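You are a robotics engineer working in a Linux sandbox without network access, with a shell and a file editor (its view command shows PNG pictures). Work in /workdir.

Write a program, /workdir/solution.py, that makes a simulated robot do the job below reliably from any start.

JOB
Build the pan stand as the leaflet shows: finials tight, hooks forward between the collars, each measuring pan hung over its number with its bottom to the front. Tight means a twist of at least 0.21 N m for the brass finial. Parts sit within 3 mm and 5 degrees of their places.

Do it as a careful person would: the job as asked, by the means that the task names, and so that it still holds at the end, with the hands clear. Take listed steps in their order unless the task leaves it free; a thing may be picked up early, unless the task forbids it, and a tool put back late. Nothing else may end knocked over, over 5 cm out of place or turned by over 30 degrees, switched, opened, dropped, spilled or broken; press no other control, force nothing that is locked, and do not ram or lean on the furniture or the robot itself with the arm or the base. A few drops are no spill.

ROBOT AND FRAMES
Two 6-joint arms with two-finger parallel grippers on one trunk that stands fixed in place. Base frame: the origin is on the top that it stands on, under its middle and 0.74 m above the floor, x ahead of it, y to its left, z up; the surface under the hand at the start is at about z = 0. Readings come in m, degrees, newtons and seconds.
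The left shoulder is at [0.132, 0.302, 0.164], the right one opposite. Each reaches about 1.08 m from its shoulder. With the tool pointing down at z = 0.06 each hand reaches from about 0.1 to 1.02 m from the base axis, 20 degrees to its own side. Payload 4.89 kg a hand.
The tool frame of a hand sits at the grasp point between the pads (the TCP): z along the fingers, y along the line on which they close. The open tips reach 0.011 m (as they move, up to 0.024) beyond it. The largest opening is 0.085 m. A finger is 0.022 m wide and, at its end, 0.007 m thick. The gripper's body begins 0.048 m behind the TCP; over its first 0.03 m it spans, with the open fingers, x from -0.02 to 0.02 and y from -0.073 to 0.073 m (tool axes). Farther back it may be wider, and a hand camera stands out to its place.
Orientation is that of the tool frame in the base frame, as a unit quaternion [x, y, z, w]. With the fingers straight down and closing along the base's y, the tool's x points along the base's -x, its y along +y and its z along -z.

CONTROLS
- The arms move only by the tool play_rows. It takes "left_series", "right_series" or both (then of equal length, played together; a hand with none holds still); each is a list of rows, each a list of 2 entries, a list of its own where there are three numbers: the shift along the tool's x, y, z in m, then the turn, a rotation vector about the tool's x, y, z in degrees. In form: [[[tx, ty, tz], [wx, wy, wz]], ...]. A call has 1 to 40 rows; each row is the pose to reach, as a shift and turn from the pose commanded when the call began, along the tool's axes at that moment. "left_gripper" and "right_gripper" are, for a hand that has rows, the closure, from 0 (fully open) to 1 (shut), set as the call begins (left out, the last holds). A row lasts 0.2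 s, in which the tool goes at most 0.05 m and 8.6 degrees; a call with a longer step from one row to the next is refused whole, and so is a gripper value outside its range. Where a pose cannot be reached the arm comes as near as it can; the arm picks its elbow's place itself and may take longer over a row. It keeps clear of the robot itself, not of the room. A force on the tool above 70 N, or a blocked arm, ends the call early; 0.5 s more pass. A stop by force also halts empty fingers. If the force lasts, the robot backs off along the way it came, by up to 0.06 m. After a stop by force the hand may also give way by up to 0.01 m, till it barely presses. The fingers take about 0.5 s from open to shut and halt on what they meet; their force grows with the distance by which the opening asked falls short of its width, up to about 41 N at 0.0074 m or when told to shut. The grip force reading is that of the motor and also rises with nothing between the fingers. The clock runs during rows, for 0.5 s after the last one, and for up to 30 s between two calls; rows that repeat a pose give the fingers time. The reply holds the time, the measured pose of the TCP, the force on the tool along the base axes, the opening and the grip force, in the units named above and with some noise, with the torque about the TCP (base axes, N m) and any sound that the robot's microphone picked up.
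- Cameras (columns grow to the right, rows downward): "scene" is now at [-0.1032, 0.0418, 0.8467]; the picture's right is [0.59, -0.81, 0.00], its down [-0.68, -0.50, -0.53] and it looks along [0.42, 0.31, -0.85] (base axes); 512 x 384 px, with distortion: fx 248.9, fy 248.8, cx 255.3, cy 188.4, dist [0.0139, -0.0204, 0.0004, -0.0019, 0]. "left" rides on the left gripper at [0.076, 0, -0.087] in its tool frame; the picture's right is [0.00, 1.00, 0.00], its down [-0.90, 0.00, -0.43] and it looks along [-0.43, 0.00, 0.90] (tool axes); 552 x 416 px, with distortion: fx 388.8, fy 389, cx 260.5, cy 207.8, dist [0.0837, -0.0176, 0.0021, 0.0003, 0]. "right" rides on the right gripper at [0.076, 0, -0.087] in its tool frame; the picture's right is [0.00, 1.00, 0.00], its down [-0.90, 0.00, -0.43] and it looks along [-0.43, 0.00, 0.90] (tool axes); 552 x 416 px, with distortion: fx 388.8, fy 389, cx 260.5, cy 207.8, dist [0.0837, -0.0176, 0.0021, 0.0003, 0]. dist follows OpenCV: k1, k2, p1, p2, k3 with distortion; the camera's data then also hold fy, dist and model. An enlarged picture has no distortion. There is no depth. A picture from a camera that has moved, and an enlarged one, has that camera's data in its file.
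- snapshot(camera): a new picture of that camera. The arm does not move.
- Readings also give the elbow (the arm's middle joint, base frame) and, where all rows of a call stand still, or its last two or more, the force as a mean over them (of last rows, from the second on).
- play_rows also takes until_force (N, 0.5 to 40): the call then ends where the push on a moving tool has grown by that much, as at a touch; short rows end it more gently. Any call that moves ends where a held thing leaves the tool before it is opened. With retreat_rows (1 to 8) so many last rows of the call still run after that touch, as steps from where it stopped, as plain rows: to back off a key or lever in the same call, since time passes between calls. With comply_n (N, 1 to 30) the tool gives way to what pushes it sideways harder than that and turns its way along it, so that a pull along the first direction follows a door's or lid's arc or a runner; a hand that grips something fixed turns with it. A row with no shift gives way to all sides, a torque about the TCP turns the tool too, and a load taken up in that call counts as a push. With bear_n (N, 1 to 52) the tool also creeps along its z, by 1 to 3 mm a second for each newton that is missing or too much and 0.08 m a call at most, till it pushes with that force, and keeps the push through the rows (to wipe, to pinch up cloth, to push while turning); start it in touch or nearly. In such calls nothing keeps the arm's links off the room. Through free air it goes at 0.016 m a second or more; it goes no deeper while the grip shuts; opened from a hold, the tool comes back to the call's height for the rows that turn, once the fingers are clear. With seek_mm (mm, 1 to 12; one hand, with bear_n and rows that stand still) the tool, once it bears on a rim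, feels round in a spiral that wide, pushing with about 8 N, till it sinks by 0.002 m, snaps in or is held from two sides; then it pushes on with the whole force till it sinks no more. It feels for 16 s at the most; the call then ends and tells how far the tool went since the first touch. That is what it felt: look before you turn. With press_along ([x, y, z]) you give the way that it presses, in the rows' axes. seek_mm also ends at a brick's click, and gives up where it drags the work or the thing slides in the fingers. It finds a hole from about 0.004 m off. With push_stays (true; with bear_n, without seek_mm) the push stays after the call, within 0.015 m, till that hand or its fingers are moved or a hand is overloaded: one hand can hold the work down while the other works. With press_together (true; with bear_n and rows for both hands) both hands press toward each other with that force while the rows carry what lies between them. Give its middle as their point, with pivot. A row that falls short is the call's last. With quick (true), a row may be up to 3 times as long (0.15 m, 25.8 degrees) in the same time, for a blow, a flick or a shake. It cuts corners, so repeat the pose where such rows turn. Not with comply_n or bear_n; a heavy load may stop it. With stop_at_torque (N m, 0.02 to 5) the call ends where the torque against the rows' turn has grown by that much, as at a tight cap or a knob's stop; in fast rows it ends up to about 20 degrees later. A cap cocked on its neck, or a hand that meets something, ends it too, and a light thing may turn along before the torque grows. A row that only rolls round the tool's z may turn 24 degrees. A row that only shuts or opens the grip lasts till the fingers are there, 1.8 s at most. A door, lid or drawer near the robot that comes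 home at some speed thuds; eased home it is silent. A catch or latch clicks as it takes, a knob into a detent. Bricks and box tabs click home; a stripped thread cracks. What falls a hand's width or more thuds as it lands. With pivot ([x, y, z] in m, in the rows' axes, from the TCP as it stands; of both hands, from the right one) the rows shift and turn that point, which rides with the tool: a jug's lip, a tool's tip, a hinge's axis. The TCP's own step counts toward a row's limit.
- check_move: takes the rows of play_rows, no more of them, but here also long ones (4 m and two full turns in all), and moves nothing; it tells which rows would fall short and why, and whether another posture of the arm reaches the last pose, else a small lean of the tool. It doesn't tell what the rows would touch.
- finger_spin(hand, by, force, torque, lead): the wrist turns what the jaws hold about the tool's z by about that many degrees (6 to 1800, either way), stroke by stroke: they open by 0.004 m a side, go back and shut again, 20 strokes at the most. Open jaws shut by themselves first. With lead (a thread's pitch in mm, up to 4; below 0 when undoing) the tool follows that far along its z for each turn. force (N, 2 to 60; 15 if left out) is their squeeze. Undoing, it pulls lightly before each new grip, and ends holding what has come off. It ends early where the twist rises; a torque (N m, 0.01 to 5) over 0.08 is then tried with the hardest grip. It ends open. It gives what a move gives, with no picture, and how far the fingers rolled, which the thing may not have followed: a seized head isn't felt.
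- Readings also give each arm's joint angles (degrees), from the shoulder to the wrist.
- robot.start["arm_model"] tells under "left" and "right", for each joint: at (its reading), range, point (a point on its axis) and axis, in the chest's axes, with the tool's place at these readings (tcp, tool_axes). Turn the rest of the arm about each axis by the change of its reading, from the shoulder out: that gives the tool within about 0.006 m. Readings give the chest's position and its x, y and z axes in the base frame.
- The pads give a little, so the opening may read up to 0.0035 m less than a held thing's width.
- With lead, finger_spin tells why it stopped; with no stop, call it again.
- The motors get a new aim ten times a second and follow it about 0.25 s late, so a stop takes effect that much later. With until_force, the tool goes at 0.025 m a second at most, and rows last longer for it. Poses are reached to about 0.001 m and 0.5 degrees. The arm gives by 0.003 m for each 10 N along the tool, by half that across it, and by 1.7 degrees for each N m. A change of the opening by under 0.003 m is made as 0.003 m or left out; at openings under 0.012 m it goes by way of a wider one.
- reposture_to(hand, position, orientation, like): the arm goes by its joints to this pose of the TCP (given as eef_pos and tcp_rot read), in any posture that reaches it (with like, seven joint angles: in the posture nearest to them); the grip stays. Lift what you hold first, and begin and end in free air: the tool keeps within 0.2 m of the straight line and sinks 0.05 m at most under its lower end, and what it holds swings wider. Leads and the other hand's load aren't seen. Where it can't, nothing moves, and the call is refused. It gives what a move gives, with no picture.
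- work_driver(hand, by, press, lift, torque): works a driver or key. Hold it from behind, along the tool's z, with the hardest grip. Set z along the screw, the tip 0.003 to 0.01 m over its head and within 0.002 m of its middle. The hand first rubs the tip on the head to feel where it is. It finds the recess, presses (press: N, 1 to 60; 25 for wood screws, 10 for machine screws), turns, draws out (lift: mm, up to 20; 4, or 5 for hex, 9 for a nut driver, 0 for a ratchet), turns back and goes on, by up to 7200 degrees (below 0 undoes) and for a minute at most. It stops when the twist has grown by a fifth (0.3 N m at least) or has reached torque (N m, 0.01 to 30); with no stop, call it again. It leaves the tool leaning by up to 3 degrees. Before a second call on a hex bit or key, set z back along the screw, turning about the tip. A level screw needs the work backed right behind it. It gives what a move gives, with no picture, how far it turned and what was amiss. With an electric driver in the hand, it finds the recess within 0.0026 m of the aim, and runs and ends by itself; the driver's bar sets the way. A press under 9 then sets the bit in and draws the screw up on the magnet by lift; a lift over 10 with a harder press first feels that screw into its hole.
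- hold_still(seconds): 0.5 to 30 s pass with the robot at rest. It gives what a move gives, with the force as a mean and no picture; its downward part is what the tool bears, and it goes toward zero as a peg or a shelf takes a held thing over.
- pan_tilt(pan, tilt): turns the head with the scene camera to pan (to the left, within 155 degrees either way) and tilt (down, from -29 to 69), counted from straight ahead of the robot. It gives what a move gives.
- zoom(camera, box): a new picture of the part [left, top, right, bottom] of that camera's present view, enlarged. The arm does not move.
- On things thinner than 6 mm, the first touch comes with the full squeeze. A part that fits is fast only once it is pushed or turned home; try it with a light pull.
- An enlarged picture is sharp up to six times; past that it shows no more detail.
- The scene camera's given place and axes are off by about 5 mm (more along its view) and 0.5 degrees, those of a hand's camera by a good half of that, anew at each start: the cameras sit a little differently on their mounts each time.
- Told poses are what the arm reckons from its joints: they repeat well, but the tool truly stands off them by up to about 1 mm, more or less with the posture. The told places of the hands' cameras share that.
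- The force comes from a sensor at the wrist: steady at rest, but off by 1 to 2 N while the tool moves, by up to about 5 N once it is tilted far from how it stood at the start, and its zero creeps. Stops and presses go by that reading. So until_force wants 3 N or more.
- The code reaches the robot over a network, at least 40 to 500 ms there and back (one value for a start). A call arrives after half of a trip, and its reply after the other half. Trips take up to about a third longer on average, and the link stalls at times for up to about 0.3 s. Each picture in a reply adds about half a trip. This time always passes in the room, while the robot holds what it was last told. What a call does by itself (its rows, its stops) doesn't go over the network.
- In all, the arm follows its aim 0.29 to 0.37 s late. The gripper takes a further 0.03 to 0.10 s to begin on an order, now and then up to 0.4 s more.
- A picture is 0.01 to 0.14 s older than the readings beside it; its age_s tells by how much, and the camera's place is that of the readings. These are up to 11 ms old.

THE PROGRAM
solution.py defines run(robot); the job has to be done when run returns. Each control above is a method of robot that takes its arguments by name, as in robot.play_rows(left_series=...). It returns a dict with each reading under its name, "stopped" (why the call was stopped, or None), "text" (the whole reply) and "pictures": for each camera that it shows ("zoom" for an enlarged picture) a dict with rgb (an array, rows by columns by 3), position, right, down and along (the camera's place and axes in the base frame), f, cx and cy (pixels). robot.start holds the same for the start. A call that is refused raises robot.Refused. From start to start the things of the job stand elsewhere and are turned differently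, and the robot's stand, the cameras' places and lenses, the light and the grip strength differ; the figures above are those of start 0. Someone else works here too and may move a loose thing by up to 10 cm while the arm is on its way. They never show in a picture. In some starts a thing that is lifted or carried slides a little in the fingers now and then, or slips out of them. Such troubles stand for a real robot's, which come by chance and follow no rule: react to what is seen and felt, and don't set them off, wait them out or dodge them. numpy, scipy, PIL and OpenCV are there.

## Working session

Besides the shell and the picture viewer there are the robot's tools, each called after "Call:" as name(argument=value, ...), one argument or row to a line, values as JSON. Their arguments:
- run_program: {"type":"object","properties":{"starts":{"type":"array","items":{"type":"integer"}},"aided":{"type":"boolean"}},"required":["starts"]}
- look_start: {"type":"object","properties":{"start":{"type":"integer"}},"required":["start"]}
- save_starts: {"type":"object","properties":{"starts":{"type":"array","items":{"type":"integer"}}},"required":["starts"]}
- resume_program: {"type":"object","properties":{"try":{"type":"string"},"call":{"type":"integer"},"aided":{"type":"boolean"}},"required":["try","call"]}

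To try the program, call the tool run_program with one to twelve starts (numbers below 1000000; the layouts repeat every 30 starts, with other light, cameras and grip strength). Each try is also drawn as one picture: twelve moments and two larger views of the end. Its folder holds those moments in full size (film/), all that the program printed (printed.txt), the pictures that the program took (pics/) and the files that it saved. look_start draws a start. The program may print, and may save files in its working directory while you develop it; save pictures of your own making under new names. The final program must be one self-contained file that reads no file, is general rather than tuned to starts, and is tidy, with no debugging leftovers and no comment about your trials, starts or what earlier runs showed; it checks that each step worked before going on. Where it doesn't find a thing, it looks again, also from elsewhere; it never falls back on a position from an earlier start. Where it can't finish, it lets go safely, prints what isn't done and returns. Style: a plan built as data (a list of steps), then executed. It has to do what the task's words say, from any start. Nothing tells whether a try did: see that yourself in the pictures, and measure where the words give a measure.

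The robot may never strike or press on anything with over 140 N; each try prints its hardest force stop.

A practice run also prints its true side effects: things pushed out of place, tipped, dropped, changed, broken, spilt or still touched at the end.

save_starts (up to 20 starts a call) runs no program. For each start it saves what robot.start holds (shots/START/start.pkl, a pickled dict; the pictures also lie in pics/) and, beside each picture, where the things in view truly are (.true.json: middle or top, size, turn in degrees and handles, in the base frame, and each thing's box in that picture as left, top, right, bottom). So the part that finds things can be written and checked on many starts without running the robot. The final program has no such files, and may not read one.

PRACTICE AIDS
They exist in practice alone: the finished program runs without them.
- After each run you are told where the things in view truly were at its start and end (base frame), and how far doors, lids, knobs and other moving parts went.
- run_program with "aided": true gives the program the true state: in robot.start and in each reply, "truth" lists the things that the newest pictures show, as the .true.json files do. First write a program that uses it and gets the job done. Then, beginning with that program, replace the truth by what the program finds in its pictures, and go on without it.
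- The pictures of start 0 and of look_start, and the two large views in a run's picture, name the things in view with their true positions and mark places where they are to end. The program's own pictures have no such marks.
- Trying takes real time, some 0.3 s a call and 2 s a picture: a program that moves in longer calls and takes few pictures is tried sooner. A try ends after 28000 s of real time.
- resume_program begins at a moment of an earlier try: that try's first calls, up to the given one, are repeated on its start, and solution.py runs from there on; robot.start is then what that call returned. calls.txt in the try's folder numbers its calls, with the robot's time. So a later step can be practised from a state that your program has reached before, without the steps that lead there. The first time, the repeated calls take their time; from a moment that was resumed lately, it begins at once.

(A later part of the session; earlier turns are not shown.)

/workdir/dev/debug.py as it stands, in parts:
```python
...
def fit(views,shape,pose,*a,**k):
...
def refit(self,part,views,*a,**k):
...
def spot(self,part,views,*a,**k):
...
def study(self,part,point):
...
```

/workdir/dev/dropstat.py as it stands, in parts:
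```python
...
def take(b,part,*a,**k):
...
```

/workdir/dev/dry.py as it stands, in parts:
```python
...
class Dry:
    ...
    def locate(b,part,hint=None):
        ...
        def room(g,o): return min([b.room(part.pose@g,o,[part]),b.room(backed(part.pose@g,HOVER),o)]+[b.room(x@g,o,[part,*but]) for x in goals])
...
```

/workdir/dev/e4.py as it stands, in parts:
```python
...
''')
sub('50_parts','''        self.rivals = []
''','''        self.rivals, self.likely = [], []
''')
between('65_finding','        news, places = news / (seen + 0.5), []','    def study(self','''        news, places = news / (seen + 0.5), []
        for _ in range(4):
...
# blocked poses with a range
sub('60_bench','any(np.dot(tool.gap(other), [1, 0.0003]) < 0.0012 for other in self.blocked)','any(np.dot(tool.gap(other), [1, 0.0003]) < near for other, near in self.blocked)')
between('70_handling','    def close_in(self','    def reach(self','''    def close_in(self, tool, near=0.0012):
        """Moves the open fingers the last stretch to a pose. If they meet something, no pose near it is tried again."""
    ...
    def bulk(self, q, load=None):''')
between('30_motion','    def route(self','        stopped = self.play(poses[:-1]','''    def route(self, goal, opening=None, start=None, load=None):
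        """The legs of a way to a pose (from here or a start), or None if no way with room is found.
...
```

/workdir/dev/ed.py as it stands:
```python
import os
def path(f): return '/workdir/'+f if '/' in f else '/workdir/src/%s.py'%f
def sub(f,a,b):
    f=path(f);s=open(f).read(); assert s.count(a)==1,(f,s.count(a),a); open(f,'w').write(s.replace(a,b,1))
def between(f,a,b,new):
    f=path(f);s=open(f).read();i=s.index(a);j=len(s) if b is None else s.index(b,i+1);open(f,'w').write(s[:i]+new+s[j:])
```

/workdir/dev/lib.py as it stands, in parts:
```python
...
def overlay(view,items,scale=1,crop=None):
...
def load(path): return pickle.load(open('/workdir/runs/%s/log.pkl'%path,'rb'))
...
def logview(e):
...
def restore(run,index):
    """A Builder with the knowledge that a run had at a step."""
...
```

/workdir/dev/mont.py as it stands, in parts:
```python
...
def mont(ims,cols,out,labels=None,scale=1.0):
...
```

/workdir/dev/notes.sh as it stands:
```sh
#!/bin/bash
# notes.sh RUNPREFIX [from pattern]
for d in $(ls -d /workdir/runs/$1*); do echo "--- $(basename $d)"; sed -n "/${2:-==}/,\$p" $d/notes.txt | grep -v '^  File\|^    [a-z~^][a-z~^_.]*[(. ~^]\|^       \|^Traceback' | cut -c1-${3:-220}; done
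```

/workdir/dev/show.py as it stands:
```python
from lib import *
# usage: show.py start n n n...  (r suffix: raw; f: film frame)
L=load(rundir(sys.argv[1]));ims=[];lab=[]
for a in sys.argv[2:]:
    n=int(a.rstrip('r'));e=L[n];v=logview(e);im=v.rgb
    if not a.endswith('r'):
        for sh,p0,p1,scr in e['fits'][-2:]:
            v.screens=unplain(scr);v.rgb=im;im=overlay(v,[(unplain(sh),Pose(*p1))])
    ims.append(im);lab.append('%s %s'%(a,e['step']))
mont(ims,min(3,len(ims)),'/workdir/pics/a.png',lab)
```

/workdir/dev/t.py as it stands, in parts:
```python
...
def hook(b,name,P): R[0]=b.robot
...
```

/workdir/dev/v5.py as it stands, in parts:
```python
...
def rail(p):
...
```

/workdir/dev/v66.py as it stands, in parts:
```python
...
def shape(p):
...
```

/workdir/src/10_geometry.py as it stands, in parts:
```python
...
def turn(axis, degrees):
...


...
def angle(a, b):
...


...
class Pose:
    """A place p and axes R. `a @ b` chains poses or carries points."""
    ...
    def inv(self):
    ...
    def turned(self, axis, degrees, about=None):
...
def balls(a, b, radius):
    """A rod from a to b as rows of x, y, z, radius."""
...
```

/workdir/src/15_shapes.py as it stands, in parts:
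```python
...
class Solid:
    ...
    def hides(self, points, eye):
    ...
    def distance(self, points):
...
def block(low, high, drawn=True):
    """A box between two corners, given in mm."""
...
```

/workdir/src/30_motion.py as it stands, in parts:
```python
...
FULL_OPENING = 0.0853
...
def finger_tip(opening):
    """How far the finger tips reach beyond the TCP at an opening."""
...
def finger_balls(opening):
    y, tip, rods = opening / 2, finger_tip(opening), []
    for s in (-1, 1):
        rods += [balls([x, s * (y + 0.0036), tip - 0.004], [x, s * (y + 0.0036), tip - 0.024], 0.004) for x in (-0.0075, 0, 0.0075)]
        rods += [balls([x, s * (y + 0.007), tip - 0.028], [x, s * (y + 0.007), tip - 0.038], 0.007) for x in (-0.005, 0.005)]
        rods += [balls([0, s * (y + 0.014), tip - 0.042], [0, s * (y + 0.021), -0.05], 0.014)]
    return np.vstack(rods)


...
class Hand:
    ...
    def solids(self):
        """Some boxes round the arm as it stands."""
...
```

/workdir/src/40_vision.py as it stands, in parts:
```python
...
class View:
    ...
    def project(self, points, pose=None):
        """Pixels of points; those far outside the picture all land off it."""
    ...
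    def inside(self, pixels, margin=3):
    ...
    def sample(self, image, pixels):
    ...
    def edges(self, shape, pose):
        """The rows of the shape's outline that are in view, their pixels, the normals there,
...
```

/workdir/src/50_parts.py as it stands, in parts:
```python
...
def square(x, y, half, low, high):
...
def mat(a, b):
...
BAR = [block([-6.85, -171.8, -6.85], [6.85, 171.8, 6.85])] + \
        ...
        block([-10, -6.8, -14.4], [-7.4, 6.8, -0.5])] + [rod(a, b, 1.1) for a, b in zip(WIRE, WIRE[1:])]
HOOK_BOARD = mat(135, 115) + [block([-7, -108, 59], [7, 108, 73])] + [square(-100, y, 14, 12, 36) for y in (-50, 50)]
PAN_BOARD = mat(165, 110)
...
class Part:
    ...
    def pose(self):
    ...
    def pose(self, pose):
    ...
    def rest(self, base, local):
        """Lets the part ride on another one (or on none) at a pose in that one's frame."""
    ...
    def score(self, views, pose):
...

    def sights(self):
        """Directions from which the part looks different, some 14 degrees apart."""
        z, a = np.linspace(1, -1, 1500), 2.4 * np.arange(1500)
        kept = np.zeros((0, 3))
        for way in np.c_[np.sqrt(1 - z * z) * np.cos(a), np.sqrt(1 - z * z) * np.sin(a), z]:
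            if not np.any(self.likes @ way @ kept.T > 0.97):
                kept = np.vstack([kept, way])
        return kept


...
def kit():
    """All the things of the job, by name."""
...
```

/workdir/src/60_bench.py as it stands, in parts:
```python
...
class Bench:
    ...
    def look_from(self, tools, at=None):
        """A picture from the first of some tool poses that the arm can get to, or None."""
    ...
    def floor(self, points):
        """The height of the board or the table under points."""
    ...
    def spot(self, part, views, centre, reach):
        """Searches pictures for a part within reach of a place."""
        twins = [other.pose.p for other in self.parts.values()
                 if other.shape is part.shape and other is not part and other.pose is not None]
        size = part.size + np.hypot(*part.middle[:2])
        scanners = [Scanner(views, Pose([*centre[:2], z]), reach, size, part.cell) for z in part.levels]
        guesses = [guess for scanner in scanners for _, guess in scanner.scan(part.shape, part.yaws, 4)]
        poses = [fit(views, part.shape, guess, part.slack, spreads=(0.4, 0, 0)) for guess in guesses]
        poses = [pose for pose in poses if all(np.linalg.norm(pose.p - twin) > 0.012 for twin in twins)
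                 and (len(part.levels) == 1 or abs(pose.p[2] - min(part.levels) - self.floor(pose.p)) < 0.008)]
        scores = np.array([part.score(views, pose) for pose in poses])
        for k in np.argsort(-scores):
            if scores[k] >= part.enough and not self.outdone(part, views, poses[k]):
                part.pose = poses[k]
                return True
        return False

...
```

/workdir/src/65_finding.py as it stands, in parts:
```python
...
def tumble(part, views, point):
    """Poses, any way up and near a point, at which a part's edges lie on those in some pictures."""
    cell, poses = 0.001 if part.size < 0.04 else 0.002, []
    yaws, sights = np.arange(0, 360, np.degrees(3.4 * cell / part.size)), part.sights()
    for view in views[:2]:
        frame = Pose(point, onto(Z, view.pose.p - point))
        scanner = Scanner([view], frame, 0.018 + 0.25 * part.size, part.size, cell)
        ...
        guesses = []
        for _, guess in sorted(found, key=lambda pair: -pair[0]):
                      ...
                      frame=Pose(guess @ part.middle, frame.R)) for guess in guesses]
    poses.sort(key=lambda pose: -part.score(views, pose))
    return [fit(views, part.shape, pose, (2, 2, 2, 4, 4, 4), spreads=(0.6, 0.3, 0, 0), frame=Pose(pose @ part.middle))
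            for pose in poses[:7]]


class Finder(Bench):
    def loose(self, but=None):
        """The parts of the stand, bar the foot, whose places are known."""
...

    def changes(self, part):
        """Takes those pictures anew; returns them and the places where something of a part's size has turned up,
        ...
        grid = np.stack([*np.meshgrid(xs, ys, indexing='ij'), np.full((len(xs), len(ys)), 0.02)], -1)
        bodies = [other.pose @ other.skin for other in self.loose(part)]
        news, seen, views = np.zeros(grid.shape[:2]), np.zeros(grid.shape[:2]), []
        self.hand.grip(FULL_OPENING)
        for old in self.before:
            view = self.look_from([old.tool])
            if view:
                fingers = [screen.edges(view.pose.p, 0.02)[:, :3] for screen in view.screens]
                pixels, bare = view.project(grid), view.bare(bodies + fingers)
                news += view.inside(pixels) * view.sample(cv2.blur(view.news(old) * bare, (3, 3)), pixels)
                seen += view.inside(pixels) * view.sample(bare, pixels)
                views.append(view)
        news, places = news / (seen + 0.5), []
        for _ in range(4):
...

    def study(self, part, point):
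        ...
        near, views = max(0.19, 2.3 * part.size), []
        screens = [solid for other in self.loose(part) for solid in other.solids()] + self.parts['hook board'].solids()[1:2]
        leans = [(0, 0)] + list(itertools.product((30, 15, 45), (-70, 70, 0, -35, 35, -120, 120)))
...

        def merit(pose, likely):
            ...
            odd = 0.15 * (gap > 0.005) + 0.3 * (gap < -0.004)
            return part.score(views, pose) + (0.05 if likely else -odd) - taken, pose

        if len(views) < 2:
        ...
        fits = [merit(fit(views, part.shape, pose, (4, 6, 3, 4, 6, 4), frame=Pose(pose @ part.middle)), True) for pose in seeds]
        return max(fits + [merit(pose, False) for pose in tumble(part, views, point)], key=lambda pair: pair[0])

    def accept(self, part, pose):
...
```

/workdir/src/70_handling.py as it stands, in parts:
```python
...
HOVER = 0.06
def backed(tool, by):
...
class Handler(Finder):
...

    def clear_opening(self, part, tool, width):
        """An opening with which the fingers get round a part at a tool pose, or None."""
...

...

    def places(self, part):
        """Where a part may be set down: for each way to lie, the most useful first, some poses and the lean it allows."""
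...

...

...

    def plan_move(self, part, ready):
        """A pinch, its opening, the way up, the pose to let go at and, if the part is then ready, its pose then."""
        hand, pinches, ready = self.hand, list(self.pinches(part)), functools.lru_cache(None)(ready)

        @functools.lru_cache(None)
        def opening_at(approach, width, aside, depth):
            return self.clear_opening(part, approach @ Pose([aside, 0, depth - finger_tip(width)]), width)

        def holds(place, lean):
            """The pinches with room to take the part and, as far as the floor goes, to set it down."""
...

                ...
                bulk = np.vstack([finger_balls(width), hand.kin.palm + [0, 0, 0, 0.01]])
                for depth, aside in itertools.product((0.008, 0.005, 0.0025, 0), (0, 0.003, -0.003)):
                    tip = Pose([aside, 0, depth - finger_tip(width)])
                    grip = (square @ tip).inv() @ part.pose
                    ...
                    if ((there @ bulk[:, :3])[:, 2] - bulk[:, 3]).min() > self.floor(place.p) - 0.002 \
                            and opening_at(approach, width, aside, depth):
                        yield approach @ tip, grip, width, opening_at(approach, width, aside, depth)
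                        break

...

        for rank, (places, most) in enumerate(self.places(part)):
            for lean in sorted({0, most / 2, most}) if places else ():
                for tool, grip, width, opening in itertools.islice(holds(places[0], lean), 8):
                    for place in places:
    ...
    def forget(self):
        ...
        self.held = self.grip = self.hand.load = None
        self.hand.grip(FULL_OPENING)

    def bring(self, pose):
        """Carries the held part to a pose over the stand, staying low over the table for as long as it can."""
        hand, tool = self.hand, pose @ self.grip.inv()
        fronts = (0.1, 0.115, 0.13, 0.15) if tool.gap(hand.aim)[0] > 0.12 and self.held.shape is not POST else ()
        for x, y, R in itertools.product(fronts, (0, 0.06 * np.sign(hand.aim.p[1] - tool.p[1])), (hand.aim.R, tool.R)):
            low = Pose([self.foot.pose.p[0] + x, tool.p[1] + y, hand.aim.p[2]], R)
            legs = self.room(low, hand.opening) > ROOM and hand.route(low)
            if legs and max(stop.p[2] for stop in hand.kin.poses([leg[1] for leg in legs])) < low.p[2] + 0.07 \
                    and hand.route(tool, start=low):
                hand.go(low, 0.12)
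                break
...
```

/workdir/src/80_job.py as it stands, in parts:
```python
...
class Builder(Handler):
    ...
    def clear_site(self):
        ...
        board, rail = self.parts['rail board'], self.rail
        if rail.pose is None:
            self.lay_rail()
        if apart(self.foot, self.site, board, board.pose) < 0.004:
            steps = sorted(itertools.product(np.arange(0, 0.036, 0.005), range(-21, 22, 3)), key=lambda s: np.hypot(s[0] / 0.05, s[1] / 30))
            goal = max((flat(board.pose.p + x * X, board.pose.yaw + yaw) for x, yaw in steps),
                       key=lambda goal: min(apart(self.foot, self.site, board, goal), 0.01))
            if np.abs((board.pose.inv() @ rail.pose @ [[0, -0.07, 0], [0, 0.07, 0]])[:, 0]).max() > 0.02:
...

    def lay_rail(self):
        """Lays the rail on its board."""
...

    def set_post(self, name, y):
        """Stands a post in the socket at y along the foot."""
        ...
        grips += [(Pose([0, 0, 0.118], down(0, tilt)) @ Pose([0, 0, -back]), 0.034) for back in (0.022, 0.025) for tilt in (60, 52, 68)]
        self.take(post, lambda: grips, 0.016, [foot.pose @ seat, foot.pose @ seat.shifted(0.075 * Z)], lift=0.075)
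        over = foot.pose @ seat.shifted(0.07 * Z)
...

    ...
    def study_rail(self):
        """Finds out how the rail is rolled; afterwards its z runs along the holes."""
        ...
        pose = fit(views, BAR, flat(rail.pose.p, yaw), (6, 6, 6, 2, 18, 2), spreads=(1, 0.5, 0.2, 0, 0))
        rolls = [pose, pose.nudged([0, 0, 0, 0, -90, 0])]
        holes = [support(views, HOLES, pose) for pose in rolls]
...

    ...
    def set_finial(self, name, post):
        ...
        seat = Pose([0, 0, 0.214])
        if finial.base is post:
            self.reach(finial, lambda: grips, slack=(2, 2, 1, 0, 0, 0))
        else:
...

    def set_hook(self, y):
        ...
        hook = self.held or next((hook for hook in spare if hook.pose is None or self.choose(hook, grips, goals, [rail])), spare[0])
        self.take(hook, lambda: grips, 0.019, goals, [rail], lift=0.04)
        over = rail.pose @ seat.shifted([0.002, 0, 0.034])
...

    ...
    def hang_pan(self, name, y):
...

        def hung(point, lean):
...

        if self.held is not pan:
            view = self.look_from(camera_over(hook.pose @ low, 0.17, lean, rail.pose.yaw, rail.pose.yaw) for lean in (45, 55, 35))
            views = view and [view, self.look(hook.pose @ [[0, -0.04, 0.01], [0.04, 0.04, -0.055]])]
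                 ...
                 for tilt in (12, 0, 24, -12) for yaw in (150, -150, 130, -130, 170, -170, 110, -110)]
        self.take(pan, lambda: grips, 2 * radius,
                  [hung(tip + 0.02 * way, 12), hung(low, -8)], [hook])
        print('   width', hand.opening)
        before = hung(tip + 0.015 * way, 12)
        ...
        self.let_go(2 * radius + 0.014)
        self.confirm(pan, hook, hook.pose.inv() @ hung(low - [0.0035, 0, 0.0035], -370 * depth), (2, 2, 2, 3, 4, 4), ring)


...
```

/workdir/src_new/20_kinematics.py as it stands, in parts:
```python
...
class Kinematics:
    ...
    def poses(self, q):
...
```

```bash
cd /workdir/dev; cat > p1.py <<'E'
from ed import *
# hook bar supports
sub('50_parts',"""HOOK_BOARD = mat(135, 115) + [block([-7, -108, 59], [7, 108, 73])] + [square(-100, y, 14, 12, 36) for y in (-50, 50)]""",
"""HOOK_BOARD = mat(135, 115) + [block([-7, -100, 59], [7, 100, 72.8])] + \\
             [solid for s in (-1, 1) for solid in (block([-10, s * 100, 12], [10, s * 107.6, 73]), square(-100, s * 50, 14, 12, 36))]""")
sub('65_finding',"self.parts['hook board'].solids()[1:2]","self.parts['hook board'].solids()[1:]")
# finger linkage
sub('30_motion',"""        rods += [balls([0, s * (y + 0.014), tip - 0.042], [0, s * (y + 0.021), -0.05], 0.014)]
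""","""        for x in (-0.006, 0.006):
            joint = [x, s * (y + 0.0246), tip - 0.051]
            rods += [balls([x, s * (y + 0.009), tip - 0.04], joint, 0.008), balls(joint, [x, s * 0.058, -0.068], 0.008),
                     balls([2 * x, s * (y + 0.0066), tip - 0.0455], [2 * x, s * (y / 2 + 0.01), -0.055], 0.008)]
""")
# echoes of the rail
sub('60_bench',"""        poses = [pose for pose in poses if all(np.linalg.norm(pose.p - twin) > 0.012 for twin in twins)
                 and (len(part.levels) == 1 or abs(pose.p[2] - min(part.levels) - self.floor(pose.p)) < 0.008)]
""","""        poses = [part.unshifted(views, pose) for pose in poses if all(np.linalg.norm(pose.p - twin) > 0.012 for twin in twins)
                 and (len(part.levels) == 1 or part is self.rail or abs(pose.p[2] - min(part.levels) - self.floor(pose.p)) < 0.008)]
""")
sub('50_parts',"""    def sights(self):""","""    def unshifted(self, views, pose):
        \"\"\"The best of a pose and, for the rail, those at which its collars are mistaken for one another.\"\"\"
        if self.shape is not BAR:
            return pose
        return max((pose @ Pose(y / 1000 * Y) for y in (0, 21, -21, 51, -51, 72, -72, 93, -93)), key=lambda pose: self.score(views, pose))

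    def sights(self):""")
sub('80_job',"""        rolls = [pose, pose""","""        pose = fit(views, BAR, rail.unshifted(views, pose), (1, 1, 1, 0.3, 3, 0.3), spreads=(0.3, 0, 0))
        rolls = [pose, pose""")
sub('65_finding',"""    poses.sort(key=lambda pose: -part.score(views, pose))
""","""    poses = sorted((part.unshifted(views, pose) for pose in poses), key=lambda pose: -part.score(views, pose))
""")
# phantoms
sub('65_finding',"""            return part.score(views, pose) + (0.05 if likely else -odd) - taken, pose
""","""            shown = 1 - np.mean([np.any([screen.hides(pose @ part.skin, view.pose.p) for screen in screens], 0) for view in views])
            return part.score(views, pose) * min(shown / 0.55, 1) + (0.05 if likely else -odd) - taken, pose
""")
sub('65_finding',"""        return max(fits + [merit(pose, False) for pose in tumble(part, views, point)], key=lambda pair: pair[0])
""","""        if not any(score > 0.55 for score, _ in fits):
            fits += [merit(pose, False) for pose in tumble(part, views, point)]
        return max(fits, key=lambda pair: pair[0])
""")
# review
sub('65_finding',"""    def changes(self, part):""","""    def review(self, views):
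        \"\"\"Notes which of the things on the table have been knocked aside.\"\"\"
        for part in self.parts.values():
            if part.pose is not None and part.base is None and part.cell > 0.001 and angle(part.pose.R[:, 2], Z) < 5:
                old = part.pose
                if self.refit(part, views) or (part.lies and self.spot(part, views, old.p, 0.08)):
                    part.pose = part.pose if np.dot(old.gap(part.pose), [1, 0.001]) > 0.003 else old

    def changes(self, part):""")
sub('65_finding',"""        news, seen, views = np.zeros(grid.shape[:2]), np.zeros(grid.shape[:2]), []
        self.hand.grip(FULL_OPENING)
        for old in self.before:
            view = self.look_from([old.tool])
            if view:
                fingers = [screen.edges(view.pose.p, 0.02)[:, :3] for screen in view.screens]
                pixels, bare = view.project(grid), view.bare(bodies + fingers)
                news += view.inside(pixels) * view.sample(cv2.blur(view.news(old) * bare, (3, 3)), pixels)
                seen += view.inside(pixels) * view.sample(bare, pixels)
                views.append(view)
""","""        self.hand.grip(FULL_OPENING)
        pairs = [(old, view) for old in self.before for view in [self.look_from([old.tool])] if view]
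        views, news, seen = [view for _, view in pairs], np.zeros(grid.shape[:2]), np.zeros(grid.shape[:2])
        bodies = [other.pose @ other.skin for other in self.loose(part)]
        self.review(views)
        bodies += [other.pose @ other.skin for other in self.loose(part)]
        for old, view in pairs:
            fingers = [screen.edges(view.pose.p, 0.02)[:, :3] for screen in view.screens]
            pixels, bare = view.project(grid), view.bare(bodies + fingers)
            news += view.inside(pixels) * view.sample(cv2.blur(view.news(old) * bare, (3, 3)), pixels)
            seen += view.inside(pixels) * view.sample(bare, pixels)
""")
sub('65_finding',"""        bodies = [other.pose @ other.skin for other in self.loose(part)]
        self.hand.grip(FULL_OPENING)
""","""        self.hand.grip(FULL_OPENING)
""")
# margins
between('70_handling',"    def clear_opening(","    def places(",'''    def clear_opening(self, part, tool, width, shift, margin):
        """An opening with which the fingers, shifted along their closing line, get round a part with a margin; or None."""
        def gap(opening, tool):
            bulk = np.vstack([finger_balls(opening), self.hand.kin.palm])
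            return min((solid.distance(tool @ bulk[:, :3]) - bulk[:, 3]).min() for solid in part.solids())

        shifted = tool @ Pose(shift * Y)
        if gap(width, tool) < -0.003 or self.room(shifted, width, [part]) < 0.008:
            return None
        for opening in (min(width + more, FULL_OPENING) for more in (0.016, 0.01, 0.006)):
            if gap(opening, shifted) > 0.0008 + margin / 3 \\
                    and all(self.room(backed(shifted, by), opening, [part]) > 0.008 + 2.5 * margin for by in (0, 0.015, HOVER)):
                return opening
        return None

''')
sub('70_handling',"""        def opening_at(approach, width, aside, depth):
            return self.clear_opening(part, approach @ Pose([aside, 0, depth - finger_tip(width)]), width)

        def holds(place, lean):""","""        def opening_at(approach, width, aside, shift, depth, margin):
            return self.clear_opening(part, approach @ Pose([aside, 0, depth - finger_tip(width)]), width, shift, margin)

        def holds(place, lean, margin):""")
sub('70_handling',"""                for depth, aside in itertools.product((0.008, 0.005, 0.0025, 0), (0, 0.003, -0.003)):
""","""                for depth, (aside, shift) in itertools.product((0.008, 0.005, 0.0025, 0), offsets):
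""")
sub('70_handling',"""                            and opening_at(approach, width, aside, depth):
                        yield approach @ tip, grip, width, opening_at(approach, width, aside, depth)
""","""                            and opening_at(approach, width, aside, shift, depth, margin):
                        yield approach @ tip.shifted(shift * Y), grip, width, opening_at(approach, width, aside, shift, depth, margin)
""")
sub('70_handling',"""functools.lru_cache(None)(ready)
""","""functools.lru_cache(None)(ready)
        offsets = [(0, 0), (0.003, 0), (-0.003, 0), (0, 0.003), (0, -0.003)]
""")
sub('70_handling',"""            for lean in sorted({0, most / 2, most}) if places else ():
                for tool, grip, width, opening in itertools.islice(holds(places[0], lean), 8):""","""            for margin, lean in itertools.product((0.002, 0.0004), sorted({0, most / 2, most})) if places else ():
                for tool, grip, width, opening in itertools.islice(holds(places[0], lean, margin), 8):""")
# landed in its seat
sub('80_job',"""    def set_post(self, name, y):""","""    def landed(self, part, base, seat, point=(0, 0, 0), within=0.005):
        \"\"\"Finds a part if it is lost, and tells whether it has come to rest in its seat.\"\"\"
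        if part.pose is None:
            self.locate(part)
        local = base.pose.inv() @ part.pose
        if self.held is part or np.linalg.norm(local @ point - seat @ point) > within \\
                or min(seat.gap(local @ Pose(R=like))[1] for like in part.likes) > 20:
            return False
        part.rest(base, seat)
        return True

    def set_post(self, name, y):""")
sub('80_job',"""        self.take(post, lambda: grips, 0.016,""","""        if self.landed(post, foot, seat):
            return
        self.take(post, lambda: grips, 0.016,""")
sub('80_job',"""            if rail.pose is None:
                self.lay_rail()
            self.study_rail()
""","""            if rail.pose is None:
                if self.landed(rail, foot, foot.pose.inv() @ seat):
                    return
                self.lay_rail()
            self.study_rail()
""")
sub('80_job',"""        if finial.base is post:
""","""        if self.landed(finial, post, seat, within=0.012):
""")
sub('80_job',"slack=(2, 2, 1, 0, 0, 0))","slack=(2, 2, 4, 0, 0, 0))")
sub('80_job',"""        self.take(hook, lambda: grips, 0.019,""","""        if self.landed(hook, rail, seat):
            return
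        self.take(hook, lambda: grips, 0.019,""")
sub('80_job',"""        if self.held is not pan:
            view =""","""        hanging = hook.pose.inv() @ hung(low - [0.0035, 0, 0.0035], -370 * depth)
        if self.landed(pan, hook, hanging, ring, 0.008):
            return
        if self.held is not pan:
            view =""")
sub('80_job',"""        self.take(pan, lambda: grips, 2 * radius,
                  [hung(tip + 0.02 * way, 12), hung(low, -8)], [hook])
""","""        self.take(pan, lambda: grips, 2 * radius, [hook.pose @ hanging, hung(tip + 0.02 * way, 12)], [hook])
""")
sub('80_job',"hook.pose.inv() @ hung(low - [0.0035, 0, 0.0035], -370 * depth), (2, 2, 2, 3, 4, 4), ring)","hanging, (2, 2, 2, 3, 4, 4), ring)")
E
python3 p1.py && cat > v92.py <<'E'
from lib import *
import io,contextlib
for run,ns,name,seedy in (('039_start155',(180,181,182),'hook 2',-0.024),('039_start157',(178,179,180),'hook 1',-0.072),('039_start158',(187,188,189),'hook 2',-0.024),('039_start158',(197,198,199),'hook 1',-0.072)):
    L=load(run);b=restore(run,18);e=L[ns[0]]
    for n,p in b.parts.items(): p.rest(None,Pose(*e['parts'][n]) if n in e['parts'] else None)
    part=b.parts[name];part.likely=[b.parts['hook board'].pose@Pose([0,seedy,0.075])]
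    it=iter(ns);b.look_from=lambda *a:logview(L[next(it)]);b.hand.grip=lambda o:0
    t=time.time();s,p=b.study(part,e['study'][1]);print(run,round(s,2),p,p@part.middle,round(time.time()-t))
    part.likely=[];it=iter(ns)
    t=time.time();s,p=b.study(part,e['study'][1]);print('   no seed',round(s,2),p,p@part.middle,round(time.time()-t))
E
python3 v92.py
```

```text
039_start155 0.55 [395.1  57.6  73.7] mm [ 4.37 -0.51 -2.2 ] deg [0.407 0.058 0.05 ] 17
   no seed 0.51 [395.1  57.6  73.7] mm [ 4.46 -0.37 -2.28] deg [0.407 0.058 0.05 ] 16
039_start157 0.56 [362.3  40.6  74.6] mm [-2.17 -0.35 -0.69] deg [0.375 0.04  0.051] 0
   no seed 0.5 [362.3  40.7  74.8] mm [-2.33 -0.18 -0.81] deg [0.374 0.04  0.051] 16
039_start158 0.62 [386.   22.7  73.8] mm [-1.12 -0.53  1.67] deg [0.398 0.023 0.05 ] 1
   no seed 0.58 [386.   22.7  73.9] mm [-1.06 -0.1   1.67] deg [0.398 0.023 0.05 ] 17
039_start158 0.62 [384.9 -24.7  74.7] mm [-1.84 -0.4  -0.33] deg [ 0.397 -0.025  0.051] 1
   no seed 0.58 [385.  -24.   75.3] mm [-2.82  0.23 -0.78] deg [ 0.397 -0.025  0.051] 16
```

```bash
cd /workdir/dev; ./notes.sh 037_start144 "== 8" 200 | head -40; python3 show.py 037_start144 3 25 26 27 28 29 30; (timeout 550 ./dryall.sh > /tmp/dry.txt 2>&1 &) ; cat dryall.sh
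```

```text
--- 037_start144
== 8 foot #71 t=180
== 9 post 2 #71 t=180
   refit post 2 [25] 0.87  [ 0.8 -0.1  0. ] mm [-0.23  0.    0.12] deg
   refit post 2 [26] 0.55  [ 0.2  0.2 -0. ] mm [ 0.47 -0.02  0.09] deg
   refit post 2 [25, 26] 0.60  [ 0.  -0.2  0. ] mm [-0.   -0.01 -0.05] deg
   inspect 30 [0.35 0.31 0.13 0.16 0.14 0.14 0.35] [0. 0. 0.] mm [0. 0. 0.] deg
post 2: the post 2 is not in the fingers as it should be
== 9 post 2 #86 t=212
   inspect 34 [0.32 0.31 0.1  0.15 0.17 0.14 0.32] [0. 0. 0.] mm [0. 0. 0.] deg
post 2: the post 2 is not in the fingers as it should be
   #95 play_rows | stopped in row 5 (left hand): touch
== 9 post 2 #97 t=238
   refit post 2 [35] 0.14 FAILED [ 1.3 -0.3  0. ] mm [-0.01 -3.41  0.59] deg
   spot post 2 [35] [0.34 0.33 0.32] FAILED
   spot post 2 [36] [0.46 0.21 0.16] [244. -23.  12.] mm [-0.31  0.86  0.08] deg
   refit post 2 [37] 0.34 FAILED [-1.2 -0.2 -0. ] mm [ 0.5  -1.95  0.09] deg
   spot post 2 [37] [0.35 0.33 0.26] FAILED
   spot post 2 [38] [0.45 0.24 0.17] [250.9 -23.   12. ] mm [-0.44 -0.27  0.08] deg
   refit post 2 [39] 0.29 FAILED [-0.3  0.2  0. ] mm [ 0.61 -2.12  0.52] deg
   spot post 2 [39] [0.33 0.24 0.15] FAILED
   spot post 2 [40] [0.32 0.18 0.17] FAILED
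   spot post 2 [41] [0.33 0.27 0.24] FAILED
   spot post 2 [42] [0.36 0.26 0.16] [347.1  56.8  12. ] mm [5.76 0.34 1.06] deg
   refit post 2 [43] 0.41  [-1.2 -2.1  0. ] mm [-0.52 -1.77 -1.56] deg
   refit post 2 [44] 0.32 FAILED [-4.3  0.6  0.1] mm [ 0.   -0.94 -0.79] deg
   refit post 2 [45] 0.16 FAILED [-0.2  2.3  0. ] mm [-0.8  -0.49 -0.66] deg
   spot post 2 [45] [0.28 0.25 0.19] FAILED
   spot post 2 [46] [0.31 0.23 0.2 ] FAILED
   spot post 2 [47] [0.24 0.19 0.18] FAILED
   spot post 2 [48] [0.52 0.47 0.46] [354.  194.6  12. ] mm [-1.93 -0.25 -0.17] deg
post 2: the fingers did not get round the post 2
== 9 post 2 #127 t=277
   refit post 2 [49] 0.11 FAILED [-0.2 -1.8 -0. ] mm [-0.12 -2.16  2.74] deg
   spot post 2 [49] [0.26 0.23 0.23] FAILED
   spot post 2 [50] [0.39 0.36 0.35] [362.8 329.5  12. ] mm [ 0.03 -0.03  0.02] deg
   refit post 2 [51] 0.36  [-0.7  0.6  0. ] mm [-1.45 -1.39 -0.71] deg
   refit post 2 [52] 0.22 FAILED [ 2.4  0.7 -0.1] mm [-0.77 -1.03 -2.83] deg
   refit post 2 [53] 0.29 FAILED [ 6.3  0.  -0.2] mm [-0.84 -0.58 -0.33] deg
   spot post 2 [53] [0.37 0.34 0.33] [347.2 313.1  12. ] mm [-1.74  1.32  1.12] deg
#!/bin/bash
cd /workdir/dev; export OMP_NUM_THREADS=1 OPENBLAS_NUM_THREADS=1
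L=(${@:-$(seq 0 29)}); n=${#L[@]}; h=$(((n+1)/2))
python3 dry.py ${L[@]:0:$h} > /tmp/d1.txt 2>&1 & python3 dry.py ${L[@]:$h} > /tmp/d2.txt 2>&1; wait; cat /tmp/d1.txt /tmp/d2.txt
```

View /workdir/pics/a.png

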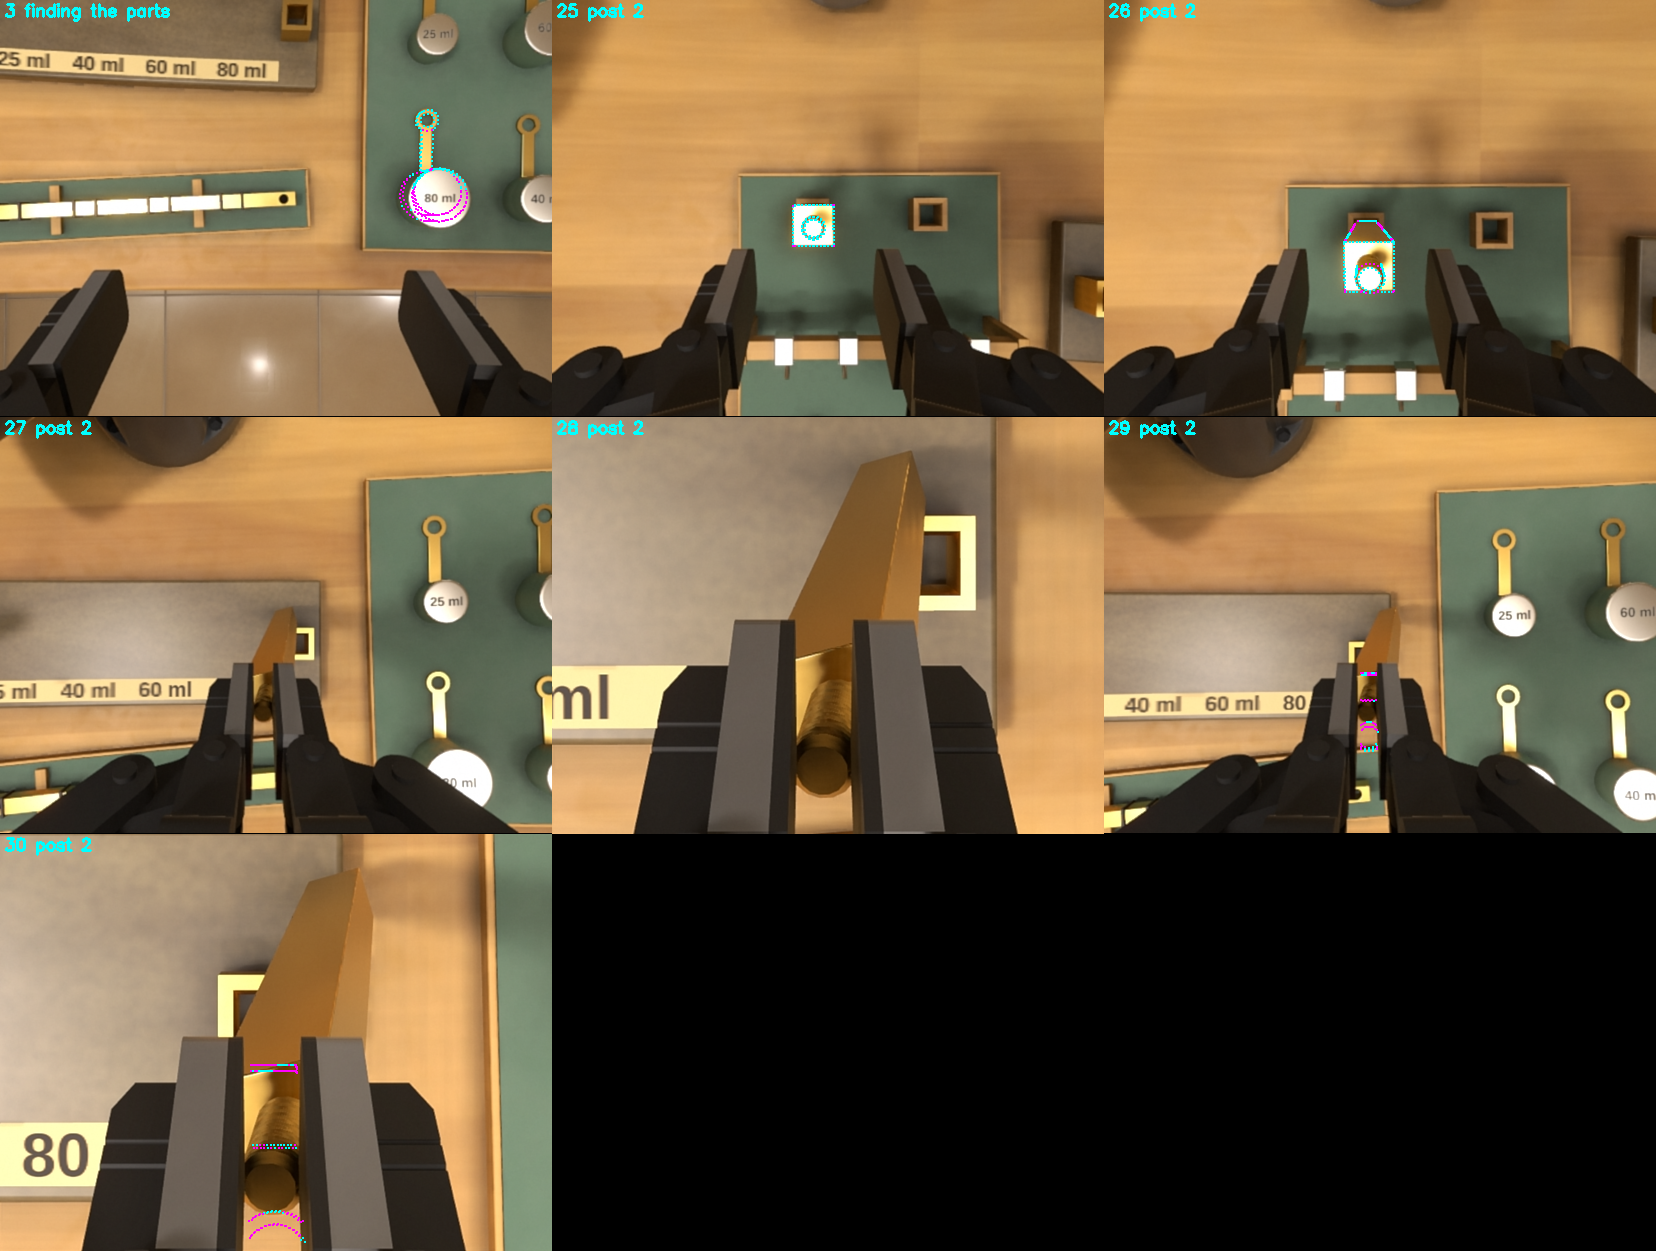

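```bash
cd /workdir/dev; cat > v93.py <<'E'
from lib import *
L=load('037_start144');part=kit()['post 2'];ims=[]
for n in (27,31):
    V=[logview(L[k]) for k in range(n,n+4)];views=V[2:]
    for v,t in zip(views,V[:2]): v.twin=t
    tool=views[0].tool;held=tool@Pose(*L[n]['grip']);sight=tool@Pose(0.018*Z,turn(Y,-36));print(L[n]['opening'])
    t=time.time()
    starts=[held.shifted(-sag*Z).turned(Z,tw).turned(tool.R[:,1],sw,tool.p) for sag in (0.024,0.032,0.04) for tw in (-30,-10,10,30) for sw in (-8,0,8)]
    P=[fit(views,part.shape,s,(3,1,3,5,5,6),frame=sight) for s in starts]
    S=[part.score(views,p) for p in P];o=np.argsort(S)[::-1]
    for k in o[:5]: print(round(S[k],2),held.inv()@P[k])
    print(time.time()-t)
    ims+=[overlay(v,[(part.shape,P[o[0]])]) for v in views]
mont(ims,2,'/workdir/pics/a.png')
E
python3 v93.py
```

```text
0.0072
0.51 [-41.   23.1 -36.7] mm [-2.71  9.83  5.46] deg
0.45 [-34.   20.8 -41.2] mm [17.39  7.37  8.38] deg
0.44 [-39.4  22.1 -27.6] mm [-2.48  9.84  5.46] deg
0.42 [ 17.    6.3 -23.3] mm [ 9.9  -5.43  1.2 ] deg
0.4 [-41.7  20.7 -39. ] mm [-24.99  11.01   1.26] deg
5.050043344497681
0.0072
0.5 [-40.8  23.1 -36.9] mm [-2.75  9.81  5.45] deg
0.43 [-39.2  22.  -27.5] mm [-2.47  9.79  5.46] deg
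0.41 [-33.6  20.6 -39.8] mm [17.43  7.33  8.38] deg
0.4 [-36.3  21.3 -43.6] mm [17.21  8.41  8.89] deg
0.39 [-41.4  20.6 -39. ] mm [-25.07  10.93   1.27] deg
5.03239631652832
```

View /workdir/pics/a.png

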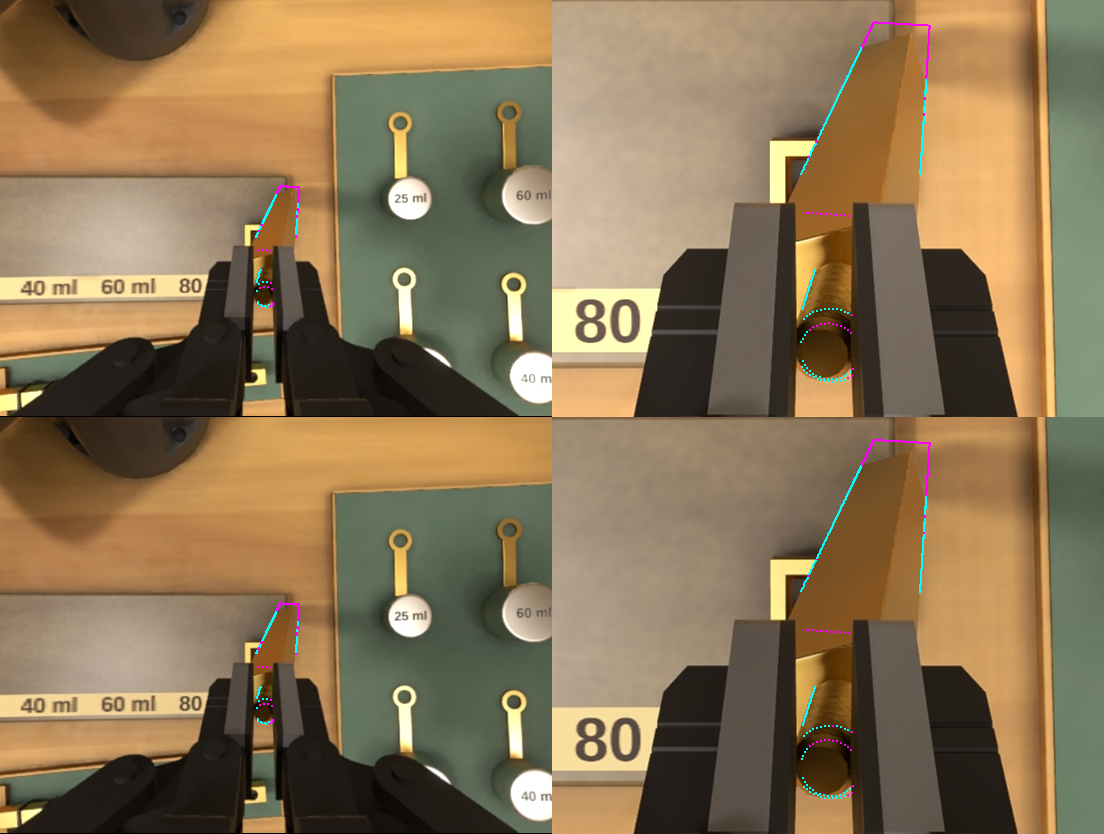

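```bash
cd /workdir/dev; cat > v93.py <<'E'
from lib import *
L=load('037_start144');part=kit()['post 2'];ims=[]
for n in (27,31):
    V=[logview(L[k]) for k in range(n,n+4)];views=V[2:]
    for v,t in zip(views,V[:2]): v.twin=t
    tool=views[0].tool;held=tool@Pose(*L[n]['grip']);sight=tool@Pose(0.018*Z,turn(Y,-36));print(L[n]['opening'])
    t=time.time();dice=np.random.default_rng(n)
    best=[held.shifted(-0.032*Z)]
    for scale in (1,0.7,0.5,0.3):
        starts=[]
        for k in range(40):
            a=dice.normal(size=6)*scale*[0.004,0.006,20,6,3,0]
            s=best[k%len(best)]
            starts.append(s.shifted(a[0]*tool.R[:,0]+a[1]*Z).turned(s.R[:,2],a[2]).turned(tool.R[:,1],a[3],sight.p).turned(tool.R[:,0],a[4],sight.p))
        P=[fit(views,part.shape,s,(2,0.7,3,3,3,3),frame=sight,spreads=(1,0.3,0)) for s in starts]+best
        P.sort(key=lambda p:-part.score(views,p));best=P[:4]
        print([round(part.score(views,p),2) for p in best],held.inv()@best[0])
    print(time.time()-t)
    ims+=[overlay(v,[(part.shape,best[0])]) for v in views]
mont(ims,2,'/workdir/pics/a.png')
E
python3 v93.py; cat /tmp/dry.txt
```

```text
0.0072
[0.51, 0.46, 0.44, 0.41] [-30.6  19.7 -43.6] mm [18.06  5.42  7.18] deg
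[0.66, 0.66, 0.66, 0.65] [-35.9  22.1 -54. ] mm [17.41  7.2   8.32] deg
[0.69, 0.69, 0.69, 0.68] [-37.1  22.5 -56.7] mm [17.19  7.66  8.55] deg
[0.69, 0.69, 0.69, 0.69] [-37.1  22.5 -56.7] mm [17.19  7.66  8.55] deg
24.37564492225647
0.0072
[0.46, 0.43, 0.42, 0.4] [ 17.5  12.6 -32.6] mm [ 6.91 -6.65  2.9 ] deg
[0.49, 0.48, 0.46, 0.45] [-41.3  23.3 -37.7] mm [-3.06 10.04  5.45] deg
[0.52, 0.5, 0.5, 0.5] [-35.8  20.1 -34. ] mm [-7.53  8.51  4.02] deg
[0.52, 0.52, 0.52, 0.52] [-35.9  20.1 -34.9] mm [-7.62  8.6   4.02] deg
21.96219778060913
```

View /workdir/pics/a.png

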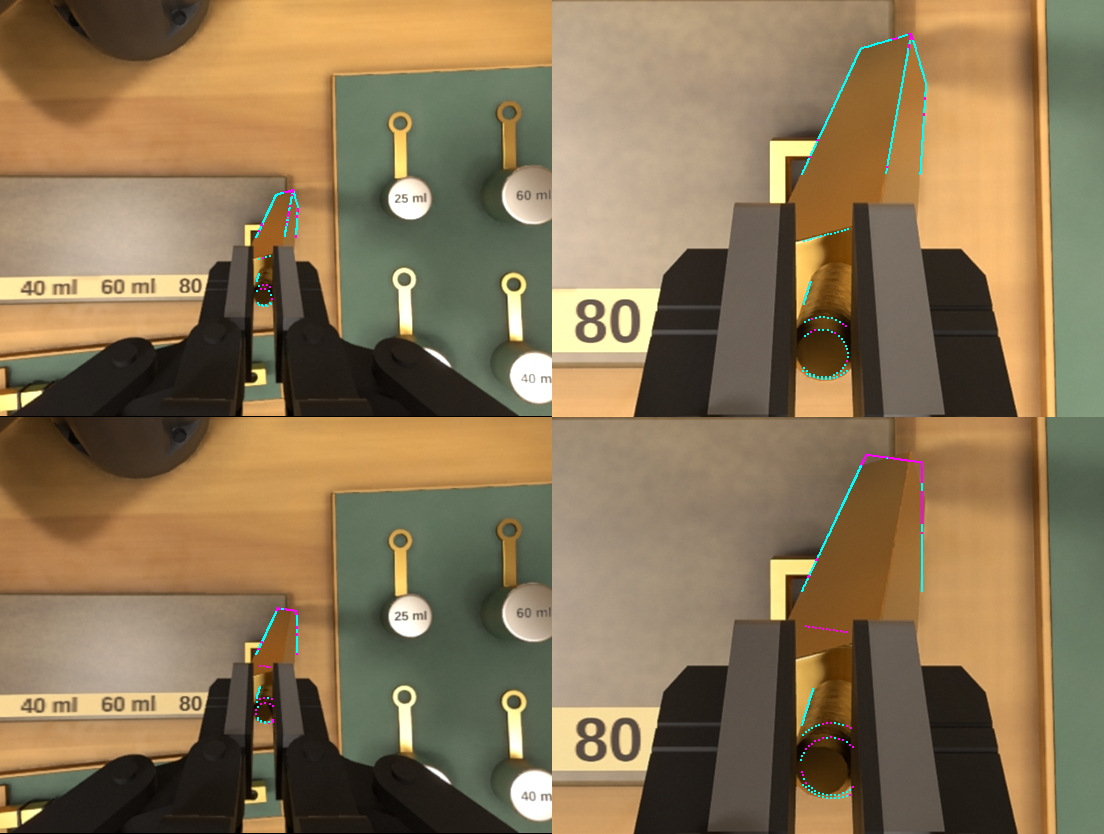

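```bash
cd /workdir/dev; cat > v93.py <<'E'
from lib import *
L=load('037_start144');part=kit()['post 2'];ims=[]
for n in (27,31):
    V=[logview(L[k]) for k in range(n,n+4)];views=V[2:]
    for v,t in zip(views,V[:2]): v.twin=t
    tool=views[0].tool;held=tool@Pose(*L[n]['grip']);sight=tool@Pose(0.018*Z,turn(Y,-36))
    for sag in (0.048,0.055):
        t=time.time()
        h=held.shifted(-sag*Z);stud=h@[0,0,0.215]
        starts=[h.turned(Z,tw).turned(tool.R[:,1],sw,stud).turned(h.R[:,0],sx,stud) for tw in (-30,-10,10,30) for sw in (-8,0,8) for sx in (-6,0,6)]
        P=[fit(views,part.shape,s,(3,1,4,5,5,6),frame=sight) for s in starts]
        S=[part.score(views,p) for p in P];o=np.argsort(S)[::-1]
        print(np.round(np.sort(S)[::-1][:6],2),held.inv()@P[o[0]],tool.inv()@(P[o[0]]@[0,0,0.215]),(held.inv()@(P[o[0]]@[0,0,0.215])),round(time.time()-t))
E
python3 v93.py; cat /tmp/dry.txt
```

```text
[0.68 0.68 0.68 0.68 0.68 0.68] [-36.8  22.4 -55.8] mm [17.27  7.55  8.5 ] deg [-0.013  0.     0.029] [-0.001  0.     0.155] 6
[0.68 0.68 0.68 0.68 0.68 0.68] [-37.1  22.5 -56.4] mm [17.22  7.65  8.55] deg [-0.013  0.     0.03 ] [-0.001  0.     0.154] 6
[0.67 0.67 0.67 0.67 0.67 0.66] [-36.6  22.4 -55.9] mm [17.34  7.5   8.5 ] deg [-0.013  0.     0.029] [-0.001  0.     0.155] 6
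[0.67 0.67 0.67 0.67 0.67 0.67] [-36.8  22.5 -56.7] mm [17.28  7.58  8.53] deg [-0.013  0.     0.03 ] [-0.001  0.     0.154] 6
```

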